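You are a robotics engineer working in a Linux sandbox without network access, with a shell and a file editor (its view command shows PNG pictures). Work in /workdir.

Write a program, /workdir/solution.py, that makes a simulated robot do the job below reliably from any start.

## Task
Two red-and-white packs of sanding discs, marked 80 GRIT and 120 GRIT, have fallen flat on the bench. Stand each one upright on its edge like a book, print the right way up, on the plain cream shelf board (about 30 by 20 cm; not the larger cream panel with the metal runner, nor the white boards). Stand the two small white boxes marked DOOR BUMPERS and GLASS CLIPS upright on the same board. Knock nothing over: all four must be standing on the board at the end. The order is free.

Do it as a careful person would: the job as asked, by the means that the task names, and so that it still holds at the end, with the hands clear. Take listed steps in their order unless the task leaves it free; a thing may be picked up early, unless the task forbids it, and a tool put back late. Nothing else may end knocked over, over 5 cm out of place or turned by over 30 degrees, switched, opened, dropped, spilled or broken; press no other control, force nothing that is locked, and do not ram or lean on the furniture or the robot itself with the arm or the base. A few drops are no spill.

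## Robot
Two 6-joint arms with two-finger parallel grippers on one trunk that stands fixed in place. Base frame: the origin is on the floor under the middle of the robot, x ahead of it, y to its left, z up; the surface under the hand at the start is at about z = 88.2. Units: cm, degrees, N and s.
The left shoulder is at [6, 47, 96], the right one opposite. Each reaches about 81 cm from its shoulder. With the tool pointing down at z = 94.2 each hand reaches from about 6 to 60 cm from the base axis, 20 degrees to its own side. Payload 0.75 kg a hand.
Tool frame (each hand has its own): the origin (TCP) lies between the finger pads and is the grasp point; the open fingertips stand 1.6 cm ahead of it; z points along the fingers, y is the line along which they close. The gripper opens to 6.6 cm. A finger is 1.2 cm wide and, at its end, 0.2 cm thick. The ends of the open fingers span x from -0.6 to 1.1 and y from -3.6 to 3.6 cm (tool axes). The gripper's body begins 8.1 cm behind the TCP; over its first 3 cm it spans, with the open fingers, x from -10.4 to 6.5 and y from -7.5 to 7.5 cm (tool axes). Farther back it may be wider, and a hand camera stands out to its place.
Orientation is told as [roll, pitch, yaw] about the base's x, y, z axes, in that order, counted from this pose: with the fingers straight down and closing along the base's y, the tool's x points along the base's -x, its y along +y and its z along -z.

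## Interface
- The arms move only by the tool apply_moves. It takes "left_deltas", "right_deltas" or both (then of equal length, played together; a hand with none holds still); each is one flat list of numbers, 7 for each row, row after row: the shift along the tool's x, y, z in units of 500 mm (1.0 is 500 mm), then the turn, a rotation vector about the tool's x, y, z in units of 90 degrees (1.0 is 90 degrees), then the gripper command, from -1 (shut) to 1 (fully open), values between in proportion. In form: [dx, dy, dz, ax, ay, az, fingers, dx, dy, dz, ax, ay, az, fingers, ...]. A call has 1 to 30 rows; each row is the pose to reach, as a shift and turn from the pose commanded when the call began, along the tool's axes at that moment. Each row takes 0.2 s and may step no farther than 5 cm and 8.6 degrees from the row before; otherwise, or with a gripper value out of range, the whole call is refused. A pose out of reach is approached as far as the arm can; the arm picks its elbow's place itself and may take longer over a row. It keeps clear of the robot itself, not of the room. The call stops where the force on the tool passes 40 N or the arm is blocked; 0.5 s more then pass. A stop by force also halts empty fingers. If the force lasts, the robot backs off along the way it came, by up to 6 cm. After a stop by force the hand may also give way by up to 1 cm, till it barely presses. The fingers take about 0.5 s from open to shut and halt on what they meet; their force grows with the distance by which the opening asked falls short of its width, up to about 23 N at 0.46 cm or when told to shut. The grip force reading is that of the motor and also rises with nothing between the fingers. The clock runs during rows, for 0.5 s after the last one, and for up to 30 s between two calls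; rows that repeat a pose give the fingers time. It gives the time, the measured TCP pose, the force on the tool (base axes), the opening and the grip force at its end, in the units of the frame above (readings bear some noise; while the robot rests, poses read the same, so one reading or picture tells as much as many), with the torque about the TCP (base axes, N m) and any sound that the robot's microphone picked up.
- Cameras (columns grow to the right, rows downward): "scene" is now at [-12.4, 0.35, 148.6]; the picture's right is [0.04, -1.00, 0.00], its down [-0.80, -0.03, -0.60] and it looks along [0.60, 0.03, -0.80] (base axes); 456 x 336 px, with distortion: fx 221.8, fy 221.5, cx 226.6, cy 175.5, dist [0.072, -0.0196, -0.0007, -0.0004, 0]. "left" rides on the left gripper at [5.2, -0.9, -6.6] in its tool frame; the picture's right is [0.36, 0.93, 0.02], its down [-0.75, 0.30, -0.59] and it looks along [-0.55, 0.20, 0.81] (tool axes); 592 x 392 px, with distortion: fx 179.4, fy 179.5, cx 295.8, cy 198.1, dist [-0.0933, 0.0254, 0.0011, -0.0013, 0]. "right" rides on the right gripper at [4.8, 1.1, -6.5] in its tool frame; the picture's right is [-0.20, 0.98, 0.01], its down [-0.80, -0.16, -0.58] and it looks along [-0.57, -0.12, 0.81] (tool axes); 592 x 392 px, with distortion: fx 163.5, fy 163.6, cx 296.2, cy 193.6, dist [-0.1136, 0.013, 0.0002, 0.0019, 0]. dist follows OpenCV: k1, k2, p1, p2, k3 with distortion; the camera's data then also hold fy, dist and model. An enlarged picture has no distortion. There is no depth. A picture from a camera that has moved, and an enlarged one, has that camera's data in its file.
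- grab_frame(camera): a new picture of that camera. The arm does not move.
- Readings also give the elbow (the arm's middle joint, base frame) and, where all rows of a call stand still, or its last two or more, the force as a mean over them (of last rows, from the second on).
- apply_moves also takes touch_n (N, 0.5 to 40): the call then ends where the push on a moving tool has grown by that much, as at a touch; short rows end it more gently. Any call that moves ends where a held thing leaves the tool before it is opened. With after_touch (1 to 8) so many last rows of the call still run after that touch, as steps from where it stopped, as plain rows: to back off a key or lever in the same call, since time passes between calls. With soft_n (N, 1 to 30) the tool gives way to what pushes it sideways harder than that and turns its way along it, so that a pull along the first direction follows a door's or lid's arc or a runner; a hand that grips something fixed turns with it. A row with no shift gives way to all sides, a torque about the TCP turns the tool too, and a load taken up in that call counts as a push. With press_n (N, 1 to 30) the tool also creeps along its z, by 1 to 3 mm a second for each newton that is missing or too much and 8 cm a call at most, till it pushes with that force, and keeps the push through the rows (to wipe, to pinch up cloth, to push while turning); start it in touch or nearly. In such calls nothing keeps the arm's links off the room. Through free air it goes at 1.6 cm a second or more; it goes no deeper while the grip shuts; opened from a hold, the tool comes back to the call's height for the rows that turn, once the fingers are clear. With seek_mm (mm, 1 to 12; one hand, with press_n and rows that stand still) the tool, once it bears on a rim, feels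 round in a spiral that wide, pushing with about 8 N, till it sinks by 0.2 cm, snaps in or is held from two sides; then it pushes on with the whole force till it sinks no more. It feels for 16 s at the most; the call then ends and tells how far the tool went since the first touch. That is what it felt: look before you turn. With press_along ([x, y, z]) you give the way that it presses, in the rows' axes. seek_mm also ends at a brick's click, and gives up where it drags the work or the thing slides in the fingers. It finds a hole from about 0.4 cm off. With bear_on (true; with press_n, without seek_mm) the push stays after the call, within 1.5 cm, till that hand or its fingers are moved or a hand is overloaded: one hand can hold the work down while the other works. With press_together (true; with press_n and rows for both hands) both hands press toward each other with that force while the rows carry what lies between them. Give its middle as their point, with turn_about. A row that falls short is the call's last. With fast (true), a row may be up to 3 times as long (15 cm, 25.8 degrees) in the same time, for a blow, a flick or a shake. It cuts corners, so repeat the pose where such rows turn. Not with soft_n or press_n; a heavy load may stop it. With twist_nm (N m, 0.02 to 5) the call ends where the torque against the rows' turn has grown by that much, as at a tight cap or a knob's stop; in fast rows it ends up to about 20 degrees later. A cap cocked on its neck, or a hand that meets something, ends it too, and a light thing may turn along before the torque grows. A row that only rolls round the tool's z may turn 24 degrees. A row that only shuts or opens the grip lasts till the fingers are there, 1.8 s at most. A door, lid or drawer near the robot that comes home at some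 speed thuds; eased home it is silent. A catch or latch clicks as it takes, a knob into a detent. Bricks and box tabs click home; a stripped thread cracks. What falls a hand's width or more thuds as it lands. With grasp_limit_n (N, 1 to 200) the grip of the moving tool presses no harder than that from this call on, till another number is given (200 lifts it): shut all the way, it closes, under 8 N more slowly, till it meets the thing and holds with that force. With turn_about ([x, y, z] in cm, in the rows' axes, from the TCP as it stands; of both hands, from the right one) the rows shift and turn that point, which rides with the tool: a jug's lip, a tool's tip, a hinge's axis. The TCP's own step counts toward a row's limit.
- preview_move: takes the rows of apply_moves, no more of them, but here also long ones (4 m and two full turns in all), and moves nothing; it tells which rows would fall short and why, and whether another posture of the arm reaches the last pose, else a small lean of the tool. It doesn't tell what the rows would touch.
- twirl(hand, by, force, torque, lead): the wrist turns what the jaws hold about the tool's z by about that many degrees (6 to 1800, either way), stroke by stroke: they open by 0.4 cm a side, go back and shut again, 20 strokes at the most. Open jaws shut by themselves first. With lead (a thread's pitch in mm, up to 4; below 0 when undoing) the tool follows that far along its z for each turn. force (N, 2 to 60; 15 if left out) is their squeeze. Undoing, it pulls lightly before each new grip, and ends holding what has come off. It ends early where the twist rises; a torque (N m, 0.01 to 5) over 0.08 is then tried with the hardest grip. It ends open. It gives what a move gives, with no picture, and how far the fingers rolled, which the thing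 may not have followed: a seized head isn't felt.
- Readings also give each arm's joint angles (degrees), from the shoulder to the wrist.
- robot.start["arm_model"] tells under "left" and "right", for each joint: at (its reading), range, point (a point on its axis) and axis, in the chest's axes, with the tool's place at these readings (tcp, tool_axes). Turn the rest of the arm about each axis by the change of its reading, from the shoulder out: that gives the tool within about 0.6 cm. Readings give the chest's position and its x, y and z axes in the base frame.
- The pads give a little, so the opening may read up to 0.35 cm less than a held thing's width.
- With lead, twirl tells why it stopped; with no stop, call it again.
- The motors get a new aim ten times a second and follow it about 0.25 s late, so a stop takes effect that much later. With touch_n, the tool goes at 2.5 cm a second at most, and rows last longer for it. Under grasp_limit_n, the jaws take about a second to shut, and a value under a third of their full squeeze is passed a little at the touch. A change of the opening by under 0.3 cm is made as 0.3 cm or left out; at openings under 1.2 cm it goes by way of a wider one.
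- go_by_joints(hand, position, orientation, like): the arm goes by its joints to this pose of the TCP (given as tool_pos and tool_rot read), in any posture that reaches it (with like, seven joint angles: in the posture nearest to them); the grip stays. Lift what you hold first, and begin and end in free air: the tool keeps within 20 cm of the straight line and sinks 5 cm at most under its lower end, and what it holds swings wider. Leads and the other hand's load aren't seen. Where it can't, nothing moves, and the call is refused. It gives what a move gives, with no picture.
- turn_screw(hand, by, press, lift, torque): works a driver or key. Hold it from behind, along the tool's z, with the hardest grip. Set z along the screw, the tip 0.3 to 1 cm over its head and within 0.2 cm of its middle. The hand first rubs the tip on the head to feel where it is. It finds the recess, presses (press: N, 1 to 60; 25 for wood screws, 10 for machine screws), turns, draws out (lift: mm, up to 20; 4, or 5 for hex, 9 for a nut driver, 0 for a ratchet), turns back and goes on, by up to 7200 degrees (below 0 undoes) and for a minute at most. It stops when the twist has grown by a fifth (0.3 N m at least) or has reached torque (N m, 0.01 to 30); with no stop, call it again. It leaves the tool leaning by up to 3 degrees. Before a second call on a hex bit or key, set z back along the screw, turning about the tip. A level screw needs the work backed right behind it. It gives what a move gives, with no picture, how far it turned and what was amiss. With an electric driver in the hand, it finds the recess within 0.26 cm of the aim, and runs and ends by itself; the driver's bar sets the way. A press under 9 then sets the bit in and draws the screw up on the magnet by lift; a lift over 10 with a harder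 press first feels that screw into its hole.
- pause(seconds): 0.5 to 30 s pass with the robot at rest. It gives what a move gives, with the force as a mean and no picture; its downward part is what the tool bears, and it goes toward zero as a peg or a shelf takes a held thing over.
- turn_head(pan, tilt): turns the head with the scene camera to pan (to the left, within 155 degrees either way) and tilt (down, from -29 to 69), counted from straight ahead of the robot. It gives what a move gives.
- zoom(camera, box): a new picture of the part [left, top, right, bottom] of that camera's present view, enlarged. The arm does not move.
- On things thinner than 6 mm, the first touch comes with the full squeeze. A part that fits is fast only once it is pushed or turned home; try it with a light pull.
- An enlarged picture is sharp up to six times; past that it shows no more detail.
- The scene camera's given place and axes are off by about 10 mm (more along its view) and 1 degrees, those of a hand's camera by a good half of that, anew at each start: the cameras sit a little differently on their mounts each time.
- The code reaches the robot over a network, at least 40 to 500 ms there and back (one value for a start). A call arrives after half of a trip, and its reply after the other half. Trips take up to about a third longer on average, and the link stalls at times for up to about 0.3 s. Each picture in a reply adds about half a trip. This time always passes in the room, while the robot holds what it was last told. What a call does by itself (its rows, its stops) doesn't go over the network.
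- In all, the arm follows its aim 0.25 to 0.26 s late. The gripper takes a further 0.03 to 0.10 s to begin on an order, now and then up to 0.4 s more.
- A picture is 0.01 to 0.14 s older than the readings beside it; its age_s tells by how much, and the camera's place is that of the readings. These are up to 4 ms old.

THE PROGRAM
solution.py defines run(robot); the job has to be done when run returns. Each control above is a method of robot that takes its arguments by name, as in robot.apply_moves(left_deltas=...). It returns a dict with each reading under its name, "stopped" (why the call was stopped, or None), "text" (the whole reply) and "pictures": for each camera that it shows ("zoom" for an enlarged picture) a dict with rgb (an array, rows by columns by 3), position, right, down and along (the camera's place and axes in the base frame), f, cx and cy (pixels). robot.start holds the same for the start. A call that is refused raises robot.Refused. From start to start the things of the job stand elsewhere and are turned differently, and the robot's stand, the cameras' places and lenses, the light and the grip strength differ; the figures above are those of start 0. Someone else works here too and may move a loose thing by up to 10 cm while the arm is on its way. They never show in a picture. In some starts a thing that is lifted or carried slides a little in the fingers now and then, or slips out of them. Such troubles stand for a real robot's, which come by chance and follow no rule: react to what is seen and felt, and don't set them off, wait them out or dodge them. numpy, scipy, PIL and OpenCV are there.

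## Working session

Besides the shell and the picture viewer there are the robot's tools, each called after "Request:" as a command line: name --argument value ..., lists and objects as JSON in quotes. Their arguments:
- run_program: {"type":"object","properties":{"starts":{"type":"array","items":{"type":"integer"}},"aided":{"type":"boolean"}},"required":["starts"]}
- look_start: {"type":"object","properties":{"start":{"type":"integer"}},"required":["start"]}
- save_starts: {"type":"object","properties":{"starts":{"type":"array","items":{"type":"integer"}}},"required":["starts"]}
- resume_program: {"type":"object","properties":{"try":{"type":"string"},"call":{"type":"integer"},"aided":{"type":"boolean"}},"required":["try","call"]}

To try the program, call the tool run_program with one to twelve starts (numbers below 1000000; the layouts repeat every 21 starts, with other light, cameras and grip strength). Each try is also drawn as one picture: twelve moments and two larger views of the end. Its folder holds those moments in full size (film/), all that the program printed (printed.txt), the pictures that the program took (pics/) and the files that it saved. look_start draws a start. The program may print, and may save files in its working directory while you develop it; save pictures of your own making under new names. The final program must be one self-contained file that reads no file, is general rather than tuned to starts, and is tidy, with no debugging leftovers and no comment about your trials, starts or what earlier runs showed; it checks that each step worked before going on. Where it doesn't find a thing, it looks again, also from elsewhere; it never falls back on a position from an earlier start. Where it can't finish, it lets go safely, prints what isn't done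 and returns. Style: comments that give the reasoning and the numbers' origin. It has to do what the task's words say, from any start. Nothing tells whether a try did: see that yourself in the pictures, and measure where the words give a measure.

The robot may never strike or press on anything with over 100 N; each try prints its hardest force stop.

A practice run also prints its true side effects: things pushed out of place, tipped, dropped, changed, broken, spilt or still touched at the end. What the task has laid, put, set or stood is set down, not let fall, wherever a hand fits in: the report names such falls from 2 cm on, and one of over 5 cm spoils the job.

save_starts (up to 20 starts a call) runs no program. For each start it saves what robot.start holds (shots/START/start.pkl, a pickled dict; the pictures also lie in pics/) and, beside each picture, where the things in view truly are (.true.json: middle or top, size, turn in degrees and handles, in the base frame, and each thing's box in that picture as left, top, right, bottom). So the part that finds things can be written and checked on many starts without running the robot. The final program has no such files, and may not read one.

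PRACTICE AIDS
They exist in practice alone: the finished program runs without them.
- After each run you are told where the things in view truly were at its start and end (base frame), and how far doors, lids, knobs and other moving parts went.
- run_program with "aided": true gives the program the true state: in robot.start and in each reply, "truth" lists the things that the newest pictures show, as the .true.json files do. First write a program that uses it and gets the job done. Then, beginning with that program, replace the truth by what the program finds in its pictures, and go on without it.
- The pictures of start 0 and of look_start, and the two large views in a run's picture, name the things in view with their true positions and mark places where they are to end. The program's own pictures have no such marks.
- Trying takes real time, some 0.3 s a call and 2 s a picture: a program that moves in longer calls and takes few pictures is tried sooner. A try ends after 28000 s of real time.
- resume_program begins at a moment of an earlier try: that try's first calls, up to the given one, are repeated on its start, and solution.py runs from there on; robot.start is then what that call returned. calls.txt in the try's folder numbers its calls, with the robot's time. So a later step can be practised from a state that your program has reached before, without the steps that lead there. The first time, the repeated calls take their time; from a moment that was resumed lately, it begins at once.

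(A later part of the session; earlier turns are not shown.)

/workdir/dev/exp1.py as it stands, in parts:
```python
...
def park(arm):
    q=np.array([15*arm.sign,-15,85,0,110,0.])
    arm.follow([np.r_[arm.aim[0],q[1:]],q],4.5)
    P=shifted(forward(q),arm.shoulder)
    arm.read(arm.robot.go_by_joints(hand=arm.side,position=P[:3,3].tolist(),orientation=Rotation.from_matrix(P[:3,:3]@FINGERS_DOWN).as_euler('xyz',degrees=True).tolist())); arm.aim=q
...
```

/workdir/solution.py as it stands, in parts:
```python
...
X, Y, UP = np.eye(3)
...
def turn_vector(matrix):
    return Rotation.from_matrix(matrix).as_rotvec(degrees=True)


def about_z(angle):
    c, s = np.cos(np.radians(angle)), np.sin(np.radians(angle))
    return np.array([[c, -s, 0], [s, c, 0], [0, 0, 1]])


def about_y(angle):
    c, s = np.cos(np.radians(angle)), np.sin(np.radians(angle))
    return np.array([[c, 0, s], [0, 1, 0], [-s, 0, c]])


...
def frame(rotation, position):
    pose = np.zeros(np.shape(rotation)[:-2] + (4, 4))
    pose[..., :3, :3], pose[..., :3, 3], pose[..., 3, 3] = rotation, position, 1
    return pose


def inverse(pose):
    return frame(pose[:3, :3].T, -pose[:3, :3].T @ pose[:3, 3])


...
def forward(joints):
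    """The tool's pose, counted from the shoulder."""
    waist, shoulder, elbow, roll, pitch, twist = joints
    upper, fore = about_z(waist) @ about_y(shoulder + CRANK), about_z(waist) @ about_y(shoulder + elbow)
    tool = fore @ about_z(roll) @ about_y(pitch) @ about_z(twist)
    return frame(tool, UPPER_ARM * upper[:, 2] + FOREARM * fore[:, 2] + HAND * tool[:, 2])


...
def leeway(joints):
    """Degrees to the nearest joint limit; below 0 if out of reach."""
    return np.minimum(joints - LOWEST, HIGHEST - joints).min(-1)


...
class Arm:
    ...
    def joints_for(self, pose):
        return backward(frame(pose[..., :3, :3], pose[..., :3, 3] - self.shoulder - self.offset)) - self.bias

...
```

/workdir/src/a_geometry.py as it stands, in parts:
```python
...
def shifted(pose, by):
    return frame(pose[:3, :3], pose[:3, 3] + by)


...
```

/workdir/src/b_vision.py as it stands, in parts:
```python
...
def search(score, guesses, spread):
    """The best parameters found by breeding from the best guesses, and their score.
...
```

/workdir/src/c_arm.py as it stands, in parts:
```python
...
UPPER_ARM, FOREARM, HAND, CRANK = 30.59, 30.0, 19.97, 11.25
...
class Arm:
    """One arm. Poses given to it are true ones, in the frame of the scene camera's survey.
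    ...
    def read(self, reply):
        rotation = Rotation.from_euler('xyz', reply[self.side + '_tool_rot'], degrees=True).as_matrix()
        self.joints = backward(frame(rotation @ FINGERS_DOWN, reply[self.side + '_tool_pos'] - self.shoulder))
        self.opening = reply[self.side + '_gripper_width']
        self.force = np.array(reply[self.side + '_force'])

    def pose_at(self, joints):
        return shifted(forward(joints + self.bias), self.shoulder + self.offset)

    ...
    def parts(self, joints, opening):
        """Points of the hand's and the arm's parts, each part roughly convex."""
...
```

View /workdir/v/m.png

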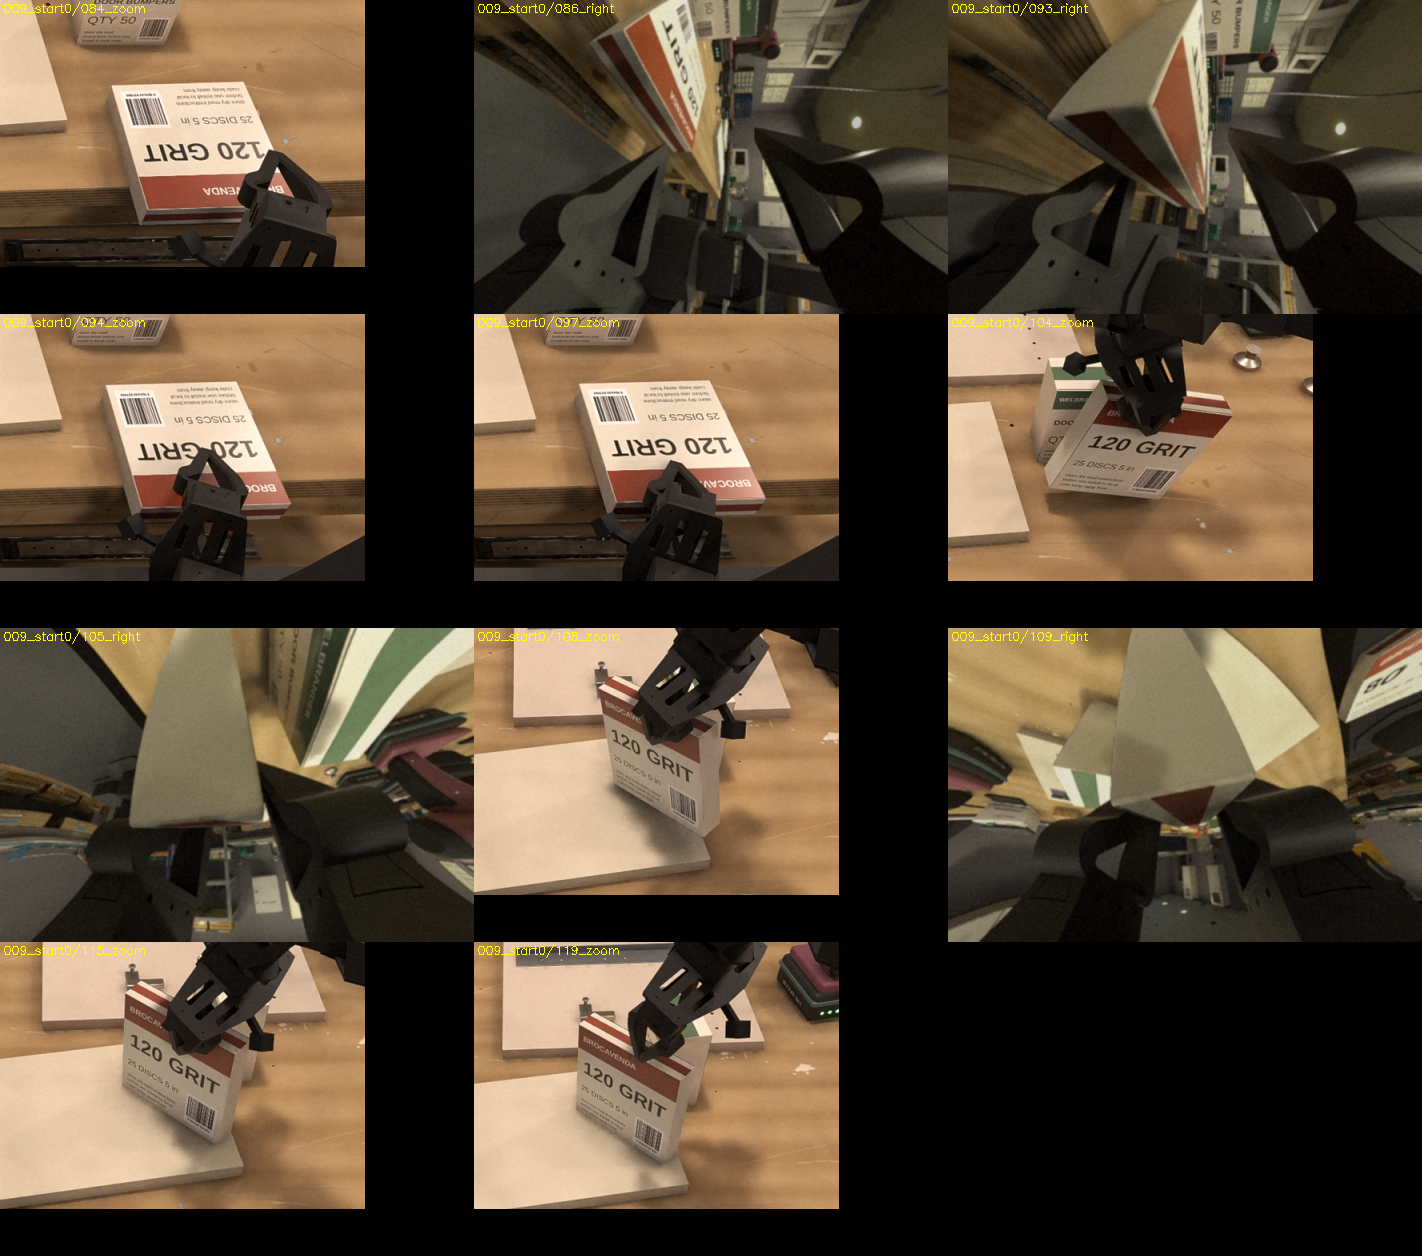

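```bash
cd /workdir && cat > t8.py <<'E'
import pickle,numpy as np
exec(open('src/a_geometry.py').read()+open('src/b_vision.py').read()+open('src/c_arm.py').read())
np.set_printoptions(precision=2,suppress=True,linewidth=200)
for s in (0,5,7):
    st,C=pickle.load(open(f'runs/009_start{s}/calls.pkl','rb'))
    for side in ('left','right'):
        a=Arm(type('R',(),{'start':st}),side); ok=False; last=np.zeros(6); print('==',s,side); n=0
        for i,c in enumerate(C):
            r=c['reply']
            if c['name']=='go_by_joints' and c['args']['hand']==side: ok=True
            if c['name']=='apply_moves' and c['side']==side:
                if r['stopped'] or any('out of reach' in k for k in r): ok=False
                a.read(r)
                rows=np.vstack([c['aim'],c['rows']]); d=rows[-1]-rows[max(0,len(rows)-4)]
                if ok and side=='right' and (s==0 or n<11): n+=1; print(i+1,'q',rows[-1].round(0),'d',d.round(1),'err',a.joints-rows[-1],a.force)
E
python3 t8.py
```

```text
== 0 left
== 0 right
57 q [ 36.  -9. 104.   0.  85.  35.] d [12.9  1.4  4.7  0.  -6.1  8.8] err [-0.34  0.41 -0.43  0.23  0.35 -0.14] [ 1.9 -0.3  5.5]
58 q [ 36.  -5. 117.   0.  68.  35.] d [ 0.   2.6  6.2 -0.  -8.8 -0. ] err [ 0.02  0.11 -0.01  0.12  0.06  0.08] [1.6 0.6 5.5]
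61 q [ 39.  -4. 118.  -2.  67.  40.] d [ 2.2  1.8  0.4 -2.  -0.9  4.8] err [-0.22  0.09  0.01  0.38 -0.03 -0.18] [ 1.3 -0.5  6. ]
62 q [ 39.  -3. 119.  -2.  64.  40.] d [ 0.   1.1  1.5 -0.  -2.6  0. ] err [-0.15 -0.26 -0.31  0.22  0.49  0.12] [ 2.2  3.1 19.5]
63 q [ 39.  -2. 120.  -2.  63.  40.] d [ 0.   0.6  0.8 -0.  -1.4  0. ] err [-0.03 -0.91 -0.47  0.02  0.8   0.46] [-1.9 -1.6 25.3]
64 q [ 41.  -4. 123.  -2.  63.  42.] d [ 1.7 -2.   2.3  0.  -0.3  1.7] err [-0.51 -0.11 -1.44 -0.88  0.35 -0.89] [15.5  5.  20.3]
65 q [ 41. -11. 104.  -2.  88.  42.] d [ 0.  -1.1 -7.8  0.   8.9  0. ] err [-0.08  1.52  0.78 -0.03 -0.44 -0.08] [ 1.4 -0.4 -6.9]
66 q [ 100.    4.  131.  -50.  106. -111.] d [  6.3   1.6   2.9  -5.1   1.8 -16.3] err [-0.41 -0.07 -0.02  0.3  -0.59  0.4 ] [1.1 0.9 3.5]
67 q [ 105.    5.  133.  -54.  107. -125.] d [  5.4   1.3   2.4  -4.3   1.6 -13.8] err [-0.13  0.07  0.01  0.56 -0.6   0.6 ] [1.4 1.5 2.6]
69 q [ 106.   12.  135.  -52.  102. -118.] d [ 1.   6.   1.2  2.2 -4.   6.1] err [-0.16  0.23 -0.2   0.15  0.14  0.25] [0.2 3.1 6.3]
71 q [ 104.   22.  136.  -53.   94. -109.] d [-1.8  8.2  0.6 -1.2 -7.   6.9] err [ 0.08  0.28 -0.27  0.21  0.    0.03] [-2.5  3.5  4.8]
72 q [ 104.   21.  136.  -53.   94. -109.] d [-0.1 -0.3  0.3 -0.2 -0.  -0. ] err [ 0.14  0.58 -0.42  0.4   0.02  0.08] [-2.7  4.8  1.2]
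73 q [  94.   21.  137.  -63.   90. -111.] d [-4.3 -0.   0.2 -3.9 -1.5 -0.7] err [0.28 1.   0.03 0.34 0.03 0.4 ] [-3.9  7.3 -6. ]
74 q [  94.   20.  137.  -63.   90. -111.] d [-0.3 -1.  -0.  -0.3 -0.  -0.4] err [0.32 1.73 0.05 0.47 0.12 0.41] [-2.   4.2 -9.1]
75 q [  94.   19.  137.  -63.   90. -111.] d [-0.  -0.7 -0.  -0.1 -0.1 -0. ] err [0.24 1.59 0.09 0.09 0.1  0.37] [-3.4  8.4 -8.5]
78 q [  94.   19.  137.  -63.   90. -111.] d [0. 0. 0. 0. 0. 0.] err [ 0.13  1.09  0.12 -0.15  0.12  1.01] [-2.1  7.3 -0.2]
80 q [ 70.  -8. 121. -47.  84. -82.] d [-0.1  0.  -0.1  0.1 -0.  15.3] err [ 0.16  1.21  0.63  0.42 -0.14 -0.31] [ 0.5 -0.9 -8.7]
81 q [ 69.  -8. 119. -46.  84.  71.] d [-0.1  0.  -0.1  0.1 -0.  15.3] err [ 0.05  1.12  0.3   0.23 -0.02 -0.33] [-2.1 -4.2 -5.3]
82 q [ 45.   9.  89. -21.  98. 138.] d [ -6.6   7.8 -10.8   6.5   7.4 -11.5] err [ 0.37  0.09  1.12 -0.13 -0.71  0.37] [-9.5 -8.9 -7.4]
83 q [ 44.  10.  87. -20. 100. 136.] d [-0.9  1.3 -1.8  0.9  1.4 -1.6] err [ 0.18  0.47  0.53  0.02 -0.09  0.27] [-9.2 -8.5 -5.8]
86 q [51. 12. 82. -3. 62.  7.] d [  0.1   5.3  -7.3   6.    1.2 -14.5] err [-0.25  0.23  0.96 -0.03 -0.06  0.03] [-10.1 -12.1  -7.4]
89 q [50. 13. 83. -2. 60.  3.] d [-1.   0.8  0.8  1.4 -1.9 -3.7] err [ 0.24  0.33 -0.07 -0.32  0.65  0.33] [-7.7 -7.4  0.5]
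90 q [50. 13. 83. -2. 59.  3.] d [ 0.   0.1  0.8 -0.  -0.9  0. ] err [ 0.16  0.29 -0.51 -0.37  0.74  0.38] [0.4 1.3 9.1]
91 q [50. 13. 84. -2. 58.  3.] d [ 0.   0.1  0.8 -0.  -0.9  0. ] err [ 0.1   0.15 -0.53 -0.26  0.59  0.29] [ 2.6  3.3 10.7]
92 q [50. 13. 85. -2. 57.  3.] d [ 0.   0.1  0.8 -0.  -0.9  0. ] err [ 0.11  0.01 -0.7  -0.28  0.7   0.33] [ 1.5  2.6 12.3]
93 q [50. 13. 86. -2. 56.  3.] d [ 0.   0.2  0.7 -0.  -0.9  0. ] err [ 0.13 -0.18 -0.89 -0.32  0.78  0.39] [ 2.2  4.3 18.4]
95 q [50. 13. 86. -2. 56.  3.] d [0. 0. 0. 0. 0. 0.] err [ 0.07 -0.18 -0.88 -0.25  0.77  0.2 ] [-1.3 -2.  -0.8]
96 q [50.  8. 77. -2. 70.  3.] d [ 0.  -2.4 -4.8  0.   7.2 -0. ] err [-0.03  2.01  0.72 -0.13 -0.02  0.06] [ 0.4  0.6 -9.4]
98 q [-15. -15.  85.   0. 110.   0.] d [-13.6   0.    0.    0.    0.    0. ] err [0.18 0.82 0.41 0.   0.07 0.08] [-3.9  2.2 -9.4]
== 5 left
== 5 right
58 q [47. -2. 96.  0. 86. 52.] d [13.   2.7  2.2  0.  -4.9 10.8] err [-0.27  0.15 -0.39 -0.36  0.21 -0.  ] [1.8 0.7 8. ]
59 q [ 47.   1. 109.   0.  70.  52.] d [ 0.   2.4  6.1 -0.  -8.5  0. ] err [-0.15  0.14 -0.34 -0.38  0.17  0.23] [2.8 2.6 7.3]
62 q [ 45.   7. 107.   1.  68.  48.] d [-2.6  5.3 -1.6  0.7 -1.9 -4.1] err [ 0.02  0.09  0.66 -0.4   0.3   0.29] [-10.5  -9.6  -0.6]
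63 q [ 45.   7. 107.   1.  67.  48.] d [-0.  -0.1 -0.7  0.4 -0.3 -0.3] err [-0.21  0.3   0.65 -0.19  0.21  0.01] [-9.1 -9.4 -1.5]
64 q [ 45.   6. 107.   1.  67.  48.] d [ 0.2 -0.2  0.  -0.2  0.1  0.3] err [-0.44  0.56  0.48  0.09  0.   -0.29] [-8.5 -9.1 -4.5]
65 q [ 45.   8. 109.   1.  65.  48.] d [-0.2  1.3  2.  -0.2 -2.2  0. ] err [-0.12 -0.21 -0.33 -0.11  0.08  0.04] [2.9 3.5 9.4]
66 q [ 45.   8. 109.   1.  64.  48.] d [ 0.   0.6  0.7 -0.  -1.3 -0. ] err [-0.14 -0.92 -0.74 -0.21  0.87  0.07] [ 1.8  1.8 26.4]
67 q [ 47.   6. 112.   1.  63.  50.] d [ 1.8 -1.6  2.2  0.  -0.6  1.8] err [-1.25 -0.59 -1.22 -1.08 -0.36 -1.35] [18.2  7.8 21.8]
68 q [47. -0. 94.  1. 88. 50.] d [-0.  -1.3 -7.5 -0.   8.7 -0. ] err [-0.29  1.66  1.04 -0.16 -0.61  0.01] [  0.1  -0.7 -10.2]
69 q [  93.   18.  112.  -50.  108. -120.] d [  4.9   1.9   1.8  -5.4   2.2 -18.1] err [-0.52  0.05 -0.1   0.13 -0.63  0.44] [0.9 2.8 4.5]
70 q [  97.   20.  113.  -54.  110. -135.] d [  4.2   1.7   1.6  -4.6   1.9 -15.4] err [-0.49  0.35 -0.2   0.12 -0.38  0.66] [0.  3.5 3.9]
== 7 left
== 7 right
61 q [45. 10. 81.  0. 89. 51.] d [12.   5.1 -0.9  0.  -4.2 10.2] err [ 0.08 -0.65  1.59 -0.06 -0.23  0.2 ] [-11.4 -11.7  -5.2]
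62 q [45. 13. 94.  0. 73. 51.] d [ 0.  2.  6. -0. -8.  0.] err [ 0.16 -0.35  0.11 -0.1   0.03  0.32] [1.7 1.5 6.6]
65 q [47. 13. 98. -0. 69. 60.] d [ 1.6 -0.3  3.6 -0.3 -3.7  8.7] err [-0.02  0.05  0.19 -0.02  0.07 -0.26] [4.7 4.  4.4]
66 q [47. 13. 98. -0. 69. 60.] d [ 0.  -0.  -0.2  0.  -0.1  0.3] err [ 0.1   0.1   0.39 -0.33 -0.02  0.22] [2.5 2.1 3.3]
67 q [47. 13. 97.  0. 69. 60.] d [-0.1 -0.  -0.2  0.3  0.1 -0.5] err [ 0.28  0.15  0.59 -0.48 -0.15  0.41] [-2.1 -2.5  0. ]
68 q [47. 14. 99. -0. 67. 60.] d [ 0.1  1.   1.7 -0.3 -2.3  0.2] err [ 0.14 -0.33 -0.2  -0.09  0.35 -0.07] [1.1 2.4 9.1]
69 q [ 47.  14. 100.  -0.  65.  60.] d [ 0.   0.5  0.7 -0.  -1.2  0. ] err [ 0.2  -1.07 -0.41 -0.21  0.88  0.23] [ 4.1  3.7 22.7]
70 q [ 49.  12. 102.  -0.  65.  62.] d [ 1.8 -1.5  2.3  0.  -0.7  1.8] err [-0.72 -0.72 -1.   -1.15 -0.03 -0.91] [16.1  8.8 19.6]
71 q [49.  7. 85. -0. 88. 62.] d [-0.  -0.9 -7.7 -0.   8.6  0. ] err [ 0.19  1.68  1.1  -0.26 -0.33 -0.13] [ 0.8 -0.3 -8.9]
72 q [  90.   23.  101.  -54.  107. -115.] d [  4.4   1.7   1.8  -5.7   2.  -18.8] err [ 0.13  0.12 -0.15  0.37 -0.14  0.88] [0.6 2.4 4.3]
73 q [  94.   25.  103.  -59.  109. -131.] d [  3.7   1.5   1.5  -4.8   1.7 -16. ] err [ 0.05  0.06 -0.13  0.38 -0.12  0.6 ] [1.1 1.6 3.4]
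```

```bash
cd /workdir && cat > dev/exp2.py <<'E'
def work(robot):
    arms=[Arm(robot,s) for s in('left','right')]
    for a in arms: park(a)
    out=[]; rng=np.random.default_rng(int(abs(robot.start['left_tool_pos'][0])*100))
    for a,n in zip(arms,(200,200)):
        k=0
        while k<n:
            if rng.random()<.85: R=about_z(rng.uniform(-20,20))@about_y(rng.uniform(10,30))@about_z(rng.uniform(-60,60))@about_y(90)@about_z(rng.choice([-90,90]))
            else: R=about_z(rng.uniform(-180,180))@about_y(180-rng.uniform(0,60))@about_z(rng.uniform(-180,180))
            p=np.array([rng.uniform(15,36),a.sign*rng.uniform(5,45),102])
            Q=a.joints_for(np.array([frame(R,p-UP*z) for z in np.arange(0,18,.75)]))
            if leeway(Q).min()<1 or abs(np.diff(Q,axis=0)).max()>12: continue
            rows=np.vstack([np.linspace(a.aim,Q[0],8)[1:-1],Q]); o=inverse(forward(a.aim)); nums=[]
            for q in rows:
                s=o@forward(q); nums+=[*s[:3,3]/50,*turn_vector(s[:3,:3])/90,1]
            try: r=robot.robot.preview_move(**{a.side+'_deltas':[float(x) for x in nums]}); t=r['text']
            except robot.Refused as e: t='REFUSED '+str(e)
            out.append((a.side,rows,t)); k+=1
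    pickle.dump(out,open('prev.pkl','wb'))
E
cat src/[a-d]_*.py dev/spy.py dev/exp1.py dev/exp2.py > solution.py
```

```text
(no output)
```

Request:
run_program --starts '[0,1]' --aided true

```text
start 0: the program ran to its end; ended at 89 s after 404 calls; force stops 0; side effects: none; picture: runs/010_start0/film.png
truly, at the start (base frame, cm): sanding disc pack middle [27.4, 27.3, 89.8], turned -73.0 degrees; adjustable shelf middle [38.8, -1.0, 89.1], turned 95.0 degrees; sanding disc pack middle [28.4, -27.9, 89.8], turned -88.0 degrees; hardware kit box middle [43.8, -24.6, 94.1], turned -91.0 degrees; hardware kit box middle [57.2, 21.5, 94.1], turned -32.0 degrees; hinge mounting plate middle [60.5, -5.6, 90.3], slid to -0.0 (shut 0.0, open 1.2); impact driver direction switch middle [64.6, -39.3, 111.3], turned to -25.0 degrees (shut -25.0, open 25.0); impact driver middle [69.1, -38.4, 101.8], turned 12.0 degrees; cabinet side panel middle [68.7, -10.2, 89.1], turned -88.0 degrees; impact driver trigger middle [68.7, -38.5, 103.0], slid to -0.0 (shut 0.0, open 0.8)
truly, at the end (base frame, cm): 
truly, parts that move: hinge mounting plate slides from 0 (shut) to 12 (open) mm: -0 at the start, -0 to -0 on the way, -0 at the end; impact driver direction switch turns from -25 (shut) to 25 (open) degrees: -25 at the start, -25 to -25 on the way, -25 at the end; impact driver trigger slides from 0 (shut) to 8 (open) mm: -0 at the start, -0 to -0 on the way, -0 at the end

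start 1: the program ran to its end; ended at 102 s after 404 calls; force stops 0; side effects: none; picture: runs/010_start1/film.png
truly, at the start (base frame, cm): sanding disc pack middle [33.2, 23.6, 90.3], turned -96.0 degrees; adjustable shelf middle [39.5, -3.4, 89.6], turned 90.0 degrees; sanding disc pack middle [27.6, -30.1, 90.3], turned -96.0 degrees; hardware kit box middle [63.9, 17.3, 93.8], turned -27.0 degrees; hardware kit box middle [44.6, -29.9, 93.8], turned 135.0 degrees; hinge mounting plate middle [66.0, -4.9, 90.8], slid to -0.0 (shut 0.0, open 1.2); impact driver middle [66.9, -46.8, 102.3], turned 4.0 degrees
truly, at the end (base frame, cm): sanding disc pack middle [33.2, 23.6, 90.3], turned -96.0 degrees; adjustable shelf middle [39.5, -3.4, 89.6], turned 90.0 degrees; sanding disc pack middle [27.6, -30.1, 90.3], turned -96.0 degrees; hardware kit box middle [63.9, 17.3, 93.8], turned -27.0 degrees; hardware kit box middle [44.6, -29.9, 93.8], turned 135.0 degrees; impact driver direction switch middle [62.3, -47.1, 111.8], turned to -25.0 degrees (shut -25.0, open 25.0); cabinet knob middle [48.7, -64.9, 90.1], turned -132.0 degrees; carpenter pencil middle [43.0, 71.7, 89.1], turned -128.0 degrees; impact driver middle [66.9, -46.8, 102.3], turned 4.0 degrees; cabinet knob middle [56.5, -55.7, 90.1], turned -143.0 degrees; bar pull middle [52.1, 71.1, 89.3], turned -102.0 degrees; slab drawer front middle [29.8, -82.6, 89.7], turned -100.0 degrees; cordless drill middle [75.2, 47.0, 102.3], turned -10.0 degrees; battery pack middle [64.9, -46.9, 91.2], turned 4.0 degrees; battery pack middle [64.4, -64.6, 91.2], turned -4.0 degrees
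truly, parts that move: hinge mounting plate slides from 0 (shut) to 12 (open) mm: -0 at the start, -0 to -0 on the way, -0 at the end; impact driver direction switch turns from -25 (shut) to 25 (open) degrees: -25 at the start, -25 to -25 on the way, -25 at the end
```

```bash
cd /workdir && python3 -c "
import pickle,re,collections
O=pickle.load(open('runs/010_start0/prev.pkl','rb'))+pickle.load(open('runs/010_start1/prev.pkl','rb'))
for s,r,t in O[:8]: print(s,repr(t[:700]))
print(collections.Counter(re.sub(r'[-\d.]+','#',t)[:130] for s,r,t in O).most_common(12))
"
```

```text
left 'every row is in reach'
left "left hand would fall short: row 26, 27, 28, 29, 30 (row 26: the arm would meet the robot's body; short by 0.9 cm and 0.0 degrees; no clear posture reaches the last pose from here)"
left 'every row is in reach'
left 'left hand would fall short: row 5, 6, 7, 8, 9, 10, 11, 12, 13, 14, 15, 16, 17, 18, 19, 20, 21, 22, 23, 24, 25, 26, 27, 28, 29, 30 (row 5: joint 6 at its end (1 is at the shoulder); short by 1.7 cm and 72.0 degrees; no clear posture reaches the last pose from here; it does with the tool turned by [-17.0, 20.0, -15.0] degrees about the base axes)'
left 'left hand would fall short: row 5, 6, 7, 8, 9, 10, 11, 12, 13, 14, 15, 16, 17, 18, 19, 20, 21, 22, 23, 24, 25, 26, 27, 28, 29, 30 (row 5: joint 6 at its end (1 is at the shoulder); short by 0.7 cm and 71.0 degrees; no clear posture reaches the last pose from here)'
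left 'left hand would fall short: row 5, 6, 7, 8, 9, 10, 11, 12, 13, 14, 15, 16, 17, 18, 19, 20, 21, 22, 23, 24, 25, 26, 27, 28, 29, 30 (row 5: joint 6 at its end (1 is at the shoulder); short by 1.4 cm and 81.0 degrees; no clear posture reaches the last pose from here)'
left 'left hand would fall short: row 6, 7, 8, 9, 10, 11, 12, 13, 14, 15, 16, 17, 18, 19, 20, 21, 22, 23, 24, 25, 26, 27, 28, 29, 30 (row 6: joint 6 at its end (1 is at the shoulder); short by 0.9 cm and 50.0 degrees; another posture of the arm reaches the last pose)'
left 'left hand would fall short: row 7, 8, 9, 10, 11, 12, 13, 14, 15, 16, 17, 18, 19, 20, 21, 22, 23, 24, 25, 26, 27, 28, 29, 30 (row 7: joint 6 at its end (1 is at the shoulder); short by 0.3 cm and 17.0 degrees; another posture of the arm reaches the last pose)'
[('every row is in reach', 216), ('left hand would fall short: row #, #, #, #, #, #, #, #, #, #, #, #, #, #, #, #, #, #, #, #, #, #, #, #, #, # (row #: joint # at it', 106), ('right hand would fall short: row #, #, #, #, #, #, #, #, #, #, #, #, #, #, #, #, #, #, #, #, #, #, #, #, #, # (row #: joint # at i', 90), ('left hand would fall short: row #, #, #, #, #, #, #, #, #, #, #, #, #, #, #, #, #, #, #, #, #, #, #, #, # (row #: joint # at its e', 59), ('right hand would fall short: row #, #, #, #, #, #, #, #, #, #, #, #, #, #, #, #, #, #, #, #, #, #, #, #, # (row #: joint # at its ', 51), ("left hand would fall short: row #, #, #, #, # (row #: the arm would meet the robot's body; short by # cm and # degrees; no clear p", 30), ("left hand would fall short: row #, #, #, # (row #: the arm would meet the robot's body; short by # cm and # degrees; no clear post", 25), ("right hand would fall short: row #, #, #, #, #, # (row #: the arm would meet the robot's body; short by # cm and # degrees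; no cle", 25), ("right hand would fall short: row #, #, #, # (row #: the arm would meet the robot's body; short by # cm and # degrees; no clear pos", 23), ("right hand would fall short: row #, #, #, #, # (row #: the arm would meet the robot's body; short by # cm and # degrees; no clear ", 23), ("left hand would fall short: row #, #, #, #, #, #, # (row #: the arm would meet the robot's body; short by # cm and # degrees; no c", 19), ("left hand would fall short: row #, #, #, #, #, # (row #: the arm would meet the robot's body; short by # cm and # degrees; no clea", 18)]
```

```bash
cd /workdir && cat > t9.py <<'E'
import pickle,re,numpy as np
exec(open('src/a_geometry.py').read()+open('src/b_vision.py').read()+open('src/c_arm.py').read())
np.set_printoptions(precision=1,suppress=True,linewidth=200)
D=[]
for s in (0,1):
    st,C=pickle.load(open(f'runs/010_start{s}/calls.pkl','rb'))
    A={side:Arm(type('R',(),{'start':st}),side) for side in ('left','right')}
    for side,rows,t in pickle.load(open(f'runs/010_start{s}/prev.pkl','rb')):
        a=A[side]
        if t.startswith('every'): D.append((a,rows[6:],None)); continue
        m=re.search(r"\(row (\d+): the arm would meet the robot's body; short by ([\d.]+) cm and ([\d.]+)",t)
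        if not m: continue
        k=int(m[1])-1
        if k<7: continue
        D.append((a,rows[6:k],a.joints_for(shifted(a.pose_at(rows[k]),UP*float(m[2])))))
if __name__=='__main__':
  print(len(D),sum(d[2] is None for d in D))
  H=[]
  for a,ok,q in D:
    if q is None: continue
    P=a.parts(q,6.6)[:7]; pts=np.vstack(P); idx=np.concatenate([[i]*len(p) for i,p in enumerate(P)])
    m=pts[:,0]<19
    if not m.any(): m=pts[:,0]<pts[:,0].min()+.1
    j=np.flatnonzero(m)[pts[m,2].argmin()]
    H.append((pts[j,2],idx[j],pts[j,0],pts[j,1]*a.sign,q[2],np.linalg.norm((pts-a.shoulder)[idx<6,:2],axis=1).min()))
  H=np.array(H); print(np.histogram(H[:,0],np.arange(80,97,.5))[0]); print(H[H[:,0]>85.5]); print(H[H[:,0]<82.5])
E
python3 t9.py
```

```text
453 216
[  0   1   0   1   3   7  72 119   2   1   0   2   0   3   0   0   2   3   2   4   2   3   1   0   1   2   1   0   1   0   1   0   1]
[[ 92.8   1.   16.7  38.2 158.4   4.5]
 [ 92.6   0.   17.8  41.9 151.4   2.5]
 [ 87.    3.   16.1  33.  148.7   8.2]
 [ 85.7   3.   14.3  32.3 150.3   8.5]
 [ 89.9   3.   13.9  35.  155.3   5.5]
 [ 89.8   3.   18.5  50.3 168.8   6.4]
 [ 88.9   3.   16.1  35.6 168.3   7.6]
 [ 92.5   3.   16.4  52.2 157.9   4.1]
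 [ 90.6   4.   14.3  43.2 158.4   6.8]
 [ 89.8   0.   18.9  37.9 166.    7.5]
 [ 85.7   3.   18.8  48.5 167.3   8.4]
 [ 90.6   1.   14.   41.3 147.3   6.7]
 [ 86.8   3.   15.5  33.9 155.6   7.8]
 [ 88.1   5.   18.5  56.3 165.7   8.5]
 [ 86.9   5.   18.7  51.2 163.3   8.6]
 [ 91.5   3.    7.3  37.4 162.    7.2]
 [ 88.8   0.   17.1  37.7 159.4   4.7]
 [ 88.7   3.   18.6  48.8 164.8   7.7]
 [ 90.    3.    6.6  32.3 154.1   5.4]
 [ 89.9   3.   17.6  51.  162.9   7.8]
 [ 90.1   3.   16.2  38.2 165.5   6.7]
 [ 89.4   3.   14.   34.9 152.1   6. ]
 [ 94.    3.    9.1  35.1 152.4   3.8]
 [ 96.1   3.    7.4  34.5 157.9   3.2]
 [ 93.1   3.   15.4  50.1 164.8   3.5]
 [ 95.    3.   10.7  35.1 157.9   3.6]
 [ 90.9   3.    7.7  33.9 153.9   4.4]
 [ 89.4   3.   11.4  33.4 154.5   5.5]
 [ 88.2   5.   17.4  47.1 169.5   6.8]]
[[ 82.5   4.   14.7  25.9 154.4  14.5]
 [ 79.8   3.   17.9  11.9 107.7  29.1]
 [ 82.3   0.   18.7  29.4 152.1  13. ]
 [ 80.8   3.   18.8  40.1 162.7   9.6]
 [ 82.5   3.   18.4  39.6 165.7   7. ]
 [ 80.    3.   18.8  18.6 113.4  28.3]
 [ 81.8   3.   18.7  37.3 165.3   8.1]]
```

```bash
cd /workdir && cat > t10.py <<'E'
exec(open('t9.py').read().replace("__name__=='__main__'","0"))
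def clear(a,q,R,top,link):
    pts=np.vstack(a.parts(q,6.6)[:6])-a.shoulder
    plat=np.maximum(pts[:,2]+12,pts[:,0]-12.5).min()
    base=np.maximum(np.hypot(pts[:,0],pts[:,1])-R,pts[:,2]-top).min()
    u=(about_z(q[0])@about_y(q[1]+CRANK))[:,2]; t=np.clip(pts@u,0,30); arm=(np.linalg.norm(pts-t[:,None]*u,axis=1)-link).min()
    return np.array([plat,base,arm])
for R,top,link in [(8.7,-4,4.5),(8.7,-5,4.5),(8.7,-3,4.5),(8.7,-4,5.5),(8.7,-4,6.5),(9,0,5),(9,4,5)]:
    hit=np.array([clear(a,q,R,top,link) for a,ok,q in D if q is not None]); m=hit.min(1); n=hit[:,0]>.5
    print(R,top,link,np.sort(m[n]))
E
python3 t10.py
```

```text
8.7 -4 4.5 [-1.7 -1.1 -1.  -0.9 -0.7 -0.6 -0.6 -0.5 -0.5 -0.4 -0.4 -0.3 -0.3 -0.3 -0.2 -0.2 -0.1 -0.1 -0.1  0.   0.1  0.1  0.4  0.5  0.6  0.6  0.8  0.9  1.2  1.5]
8.7 -5 4.5 [-1.  -0.9 -0.6 -0.4 -0.4 -0.4 -0.3 -0.3 -0.2 -0.2 -0.2 -0.1 -0.1  0.   0.1  0.2  0.3  0.3  0.4  0.4  0.4  0.5  0.5  0.6  0.6  0.9  1.   1.2  1.7  2.1]
8.7 -3 4.5 [-1.9 -1.8 -1.1 -1.  -0.9 -0.9 -0.8 -0.7 -0.6 -0.6 -0.5 -0.5 -0.4 -0.4 -0.3 -0.3 -0.3 -0.2 -0.2 -0.2 -0.1 -0.1  0.1  0.1  0.2  0.3  0.4  0.5  0.6  0.8]
8.7 -4 5.5 [-1.9 -1.7 -1.6 -1.4 -1.4 -1.2 -1.1 -1.  -0.9 -0.7 -0.6 -0.6 -0.5 -0.5 -0.5 -0.4 -0.3 -0.3 -0.3 -0.2 -0.1 -0.1 -0.1  0.   0.1  0.6  0.8  0.9  1.2  1.5]
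8.7 -4 6.5 [-2.9 -2.6 -2.4 -2.4 -2.2 -1.9 -1.7 -1.6 -1.5 -1.4 -1.2 -1.1 -1.1 -1.  -1.  -0.8 -0.7 -0.6 -0.5 -0.3 -0.3 -0.2 -0.1  0.   0.1  0.6  0.7  0.9  1.2  1.5]
9 0 5 [-2.6 -2.6 -2.3 -2.2 -2.2 -2.2 -1.8 -1.6 -1.5 -1.5 -1.3 -1.2 -1.2 -1.1 -1.  -0.9 -0.9 -0.9 -0.9 -0.7 -0.6 -0.6 -0.6 -0.5 -0.5 -0.4 -0.4 -0.4 -0.2 -0.2]
9 4 5 [-4.3 -3.7 -3.7 -3.5 -3.3 -3.3 -3.2 -3.2 -2.9 -2.8 -2.8 -2.6 -2.6 -2.3 -2.2 -2.2 -2.2 -1.8 -1.3 -1.3 -1.2 -1.2 -1.1 -1.  -0.8 -0.6 -0.5 -0.5 -0.4 -0.2]
```

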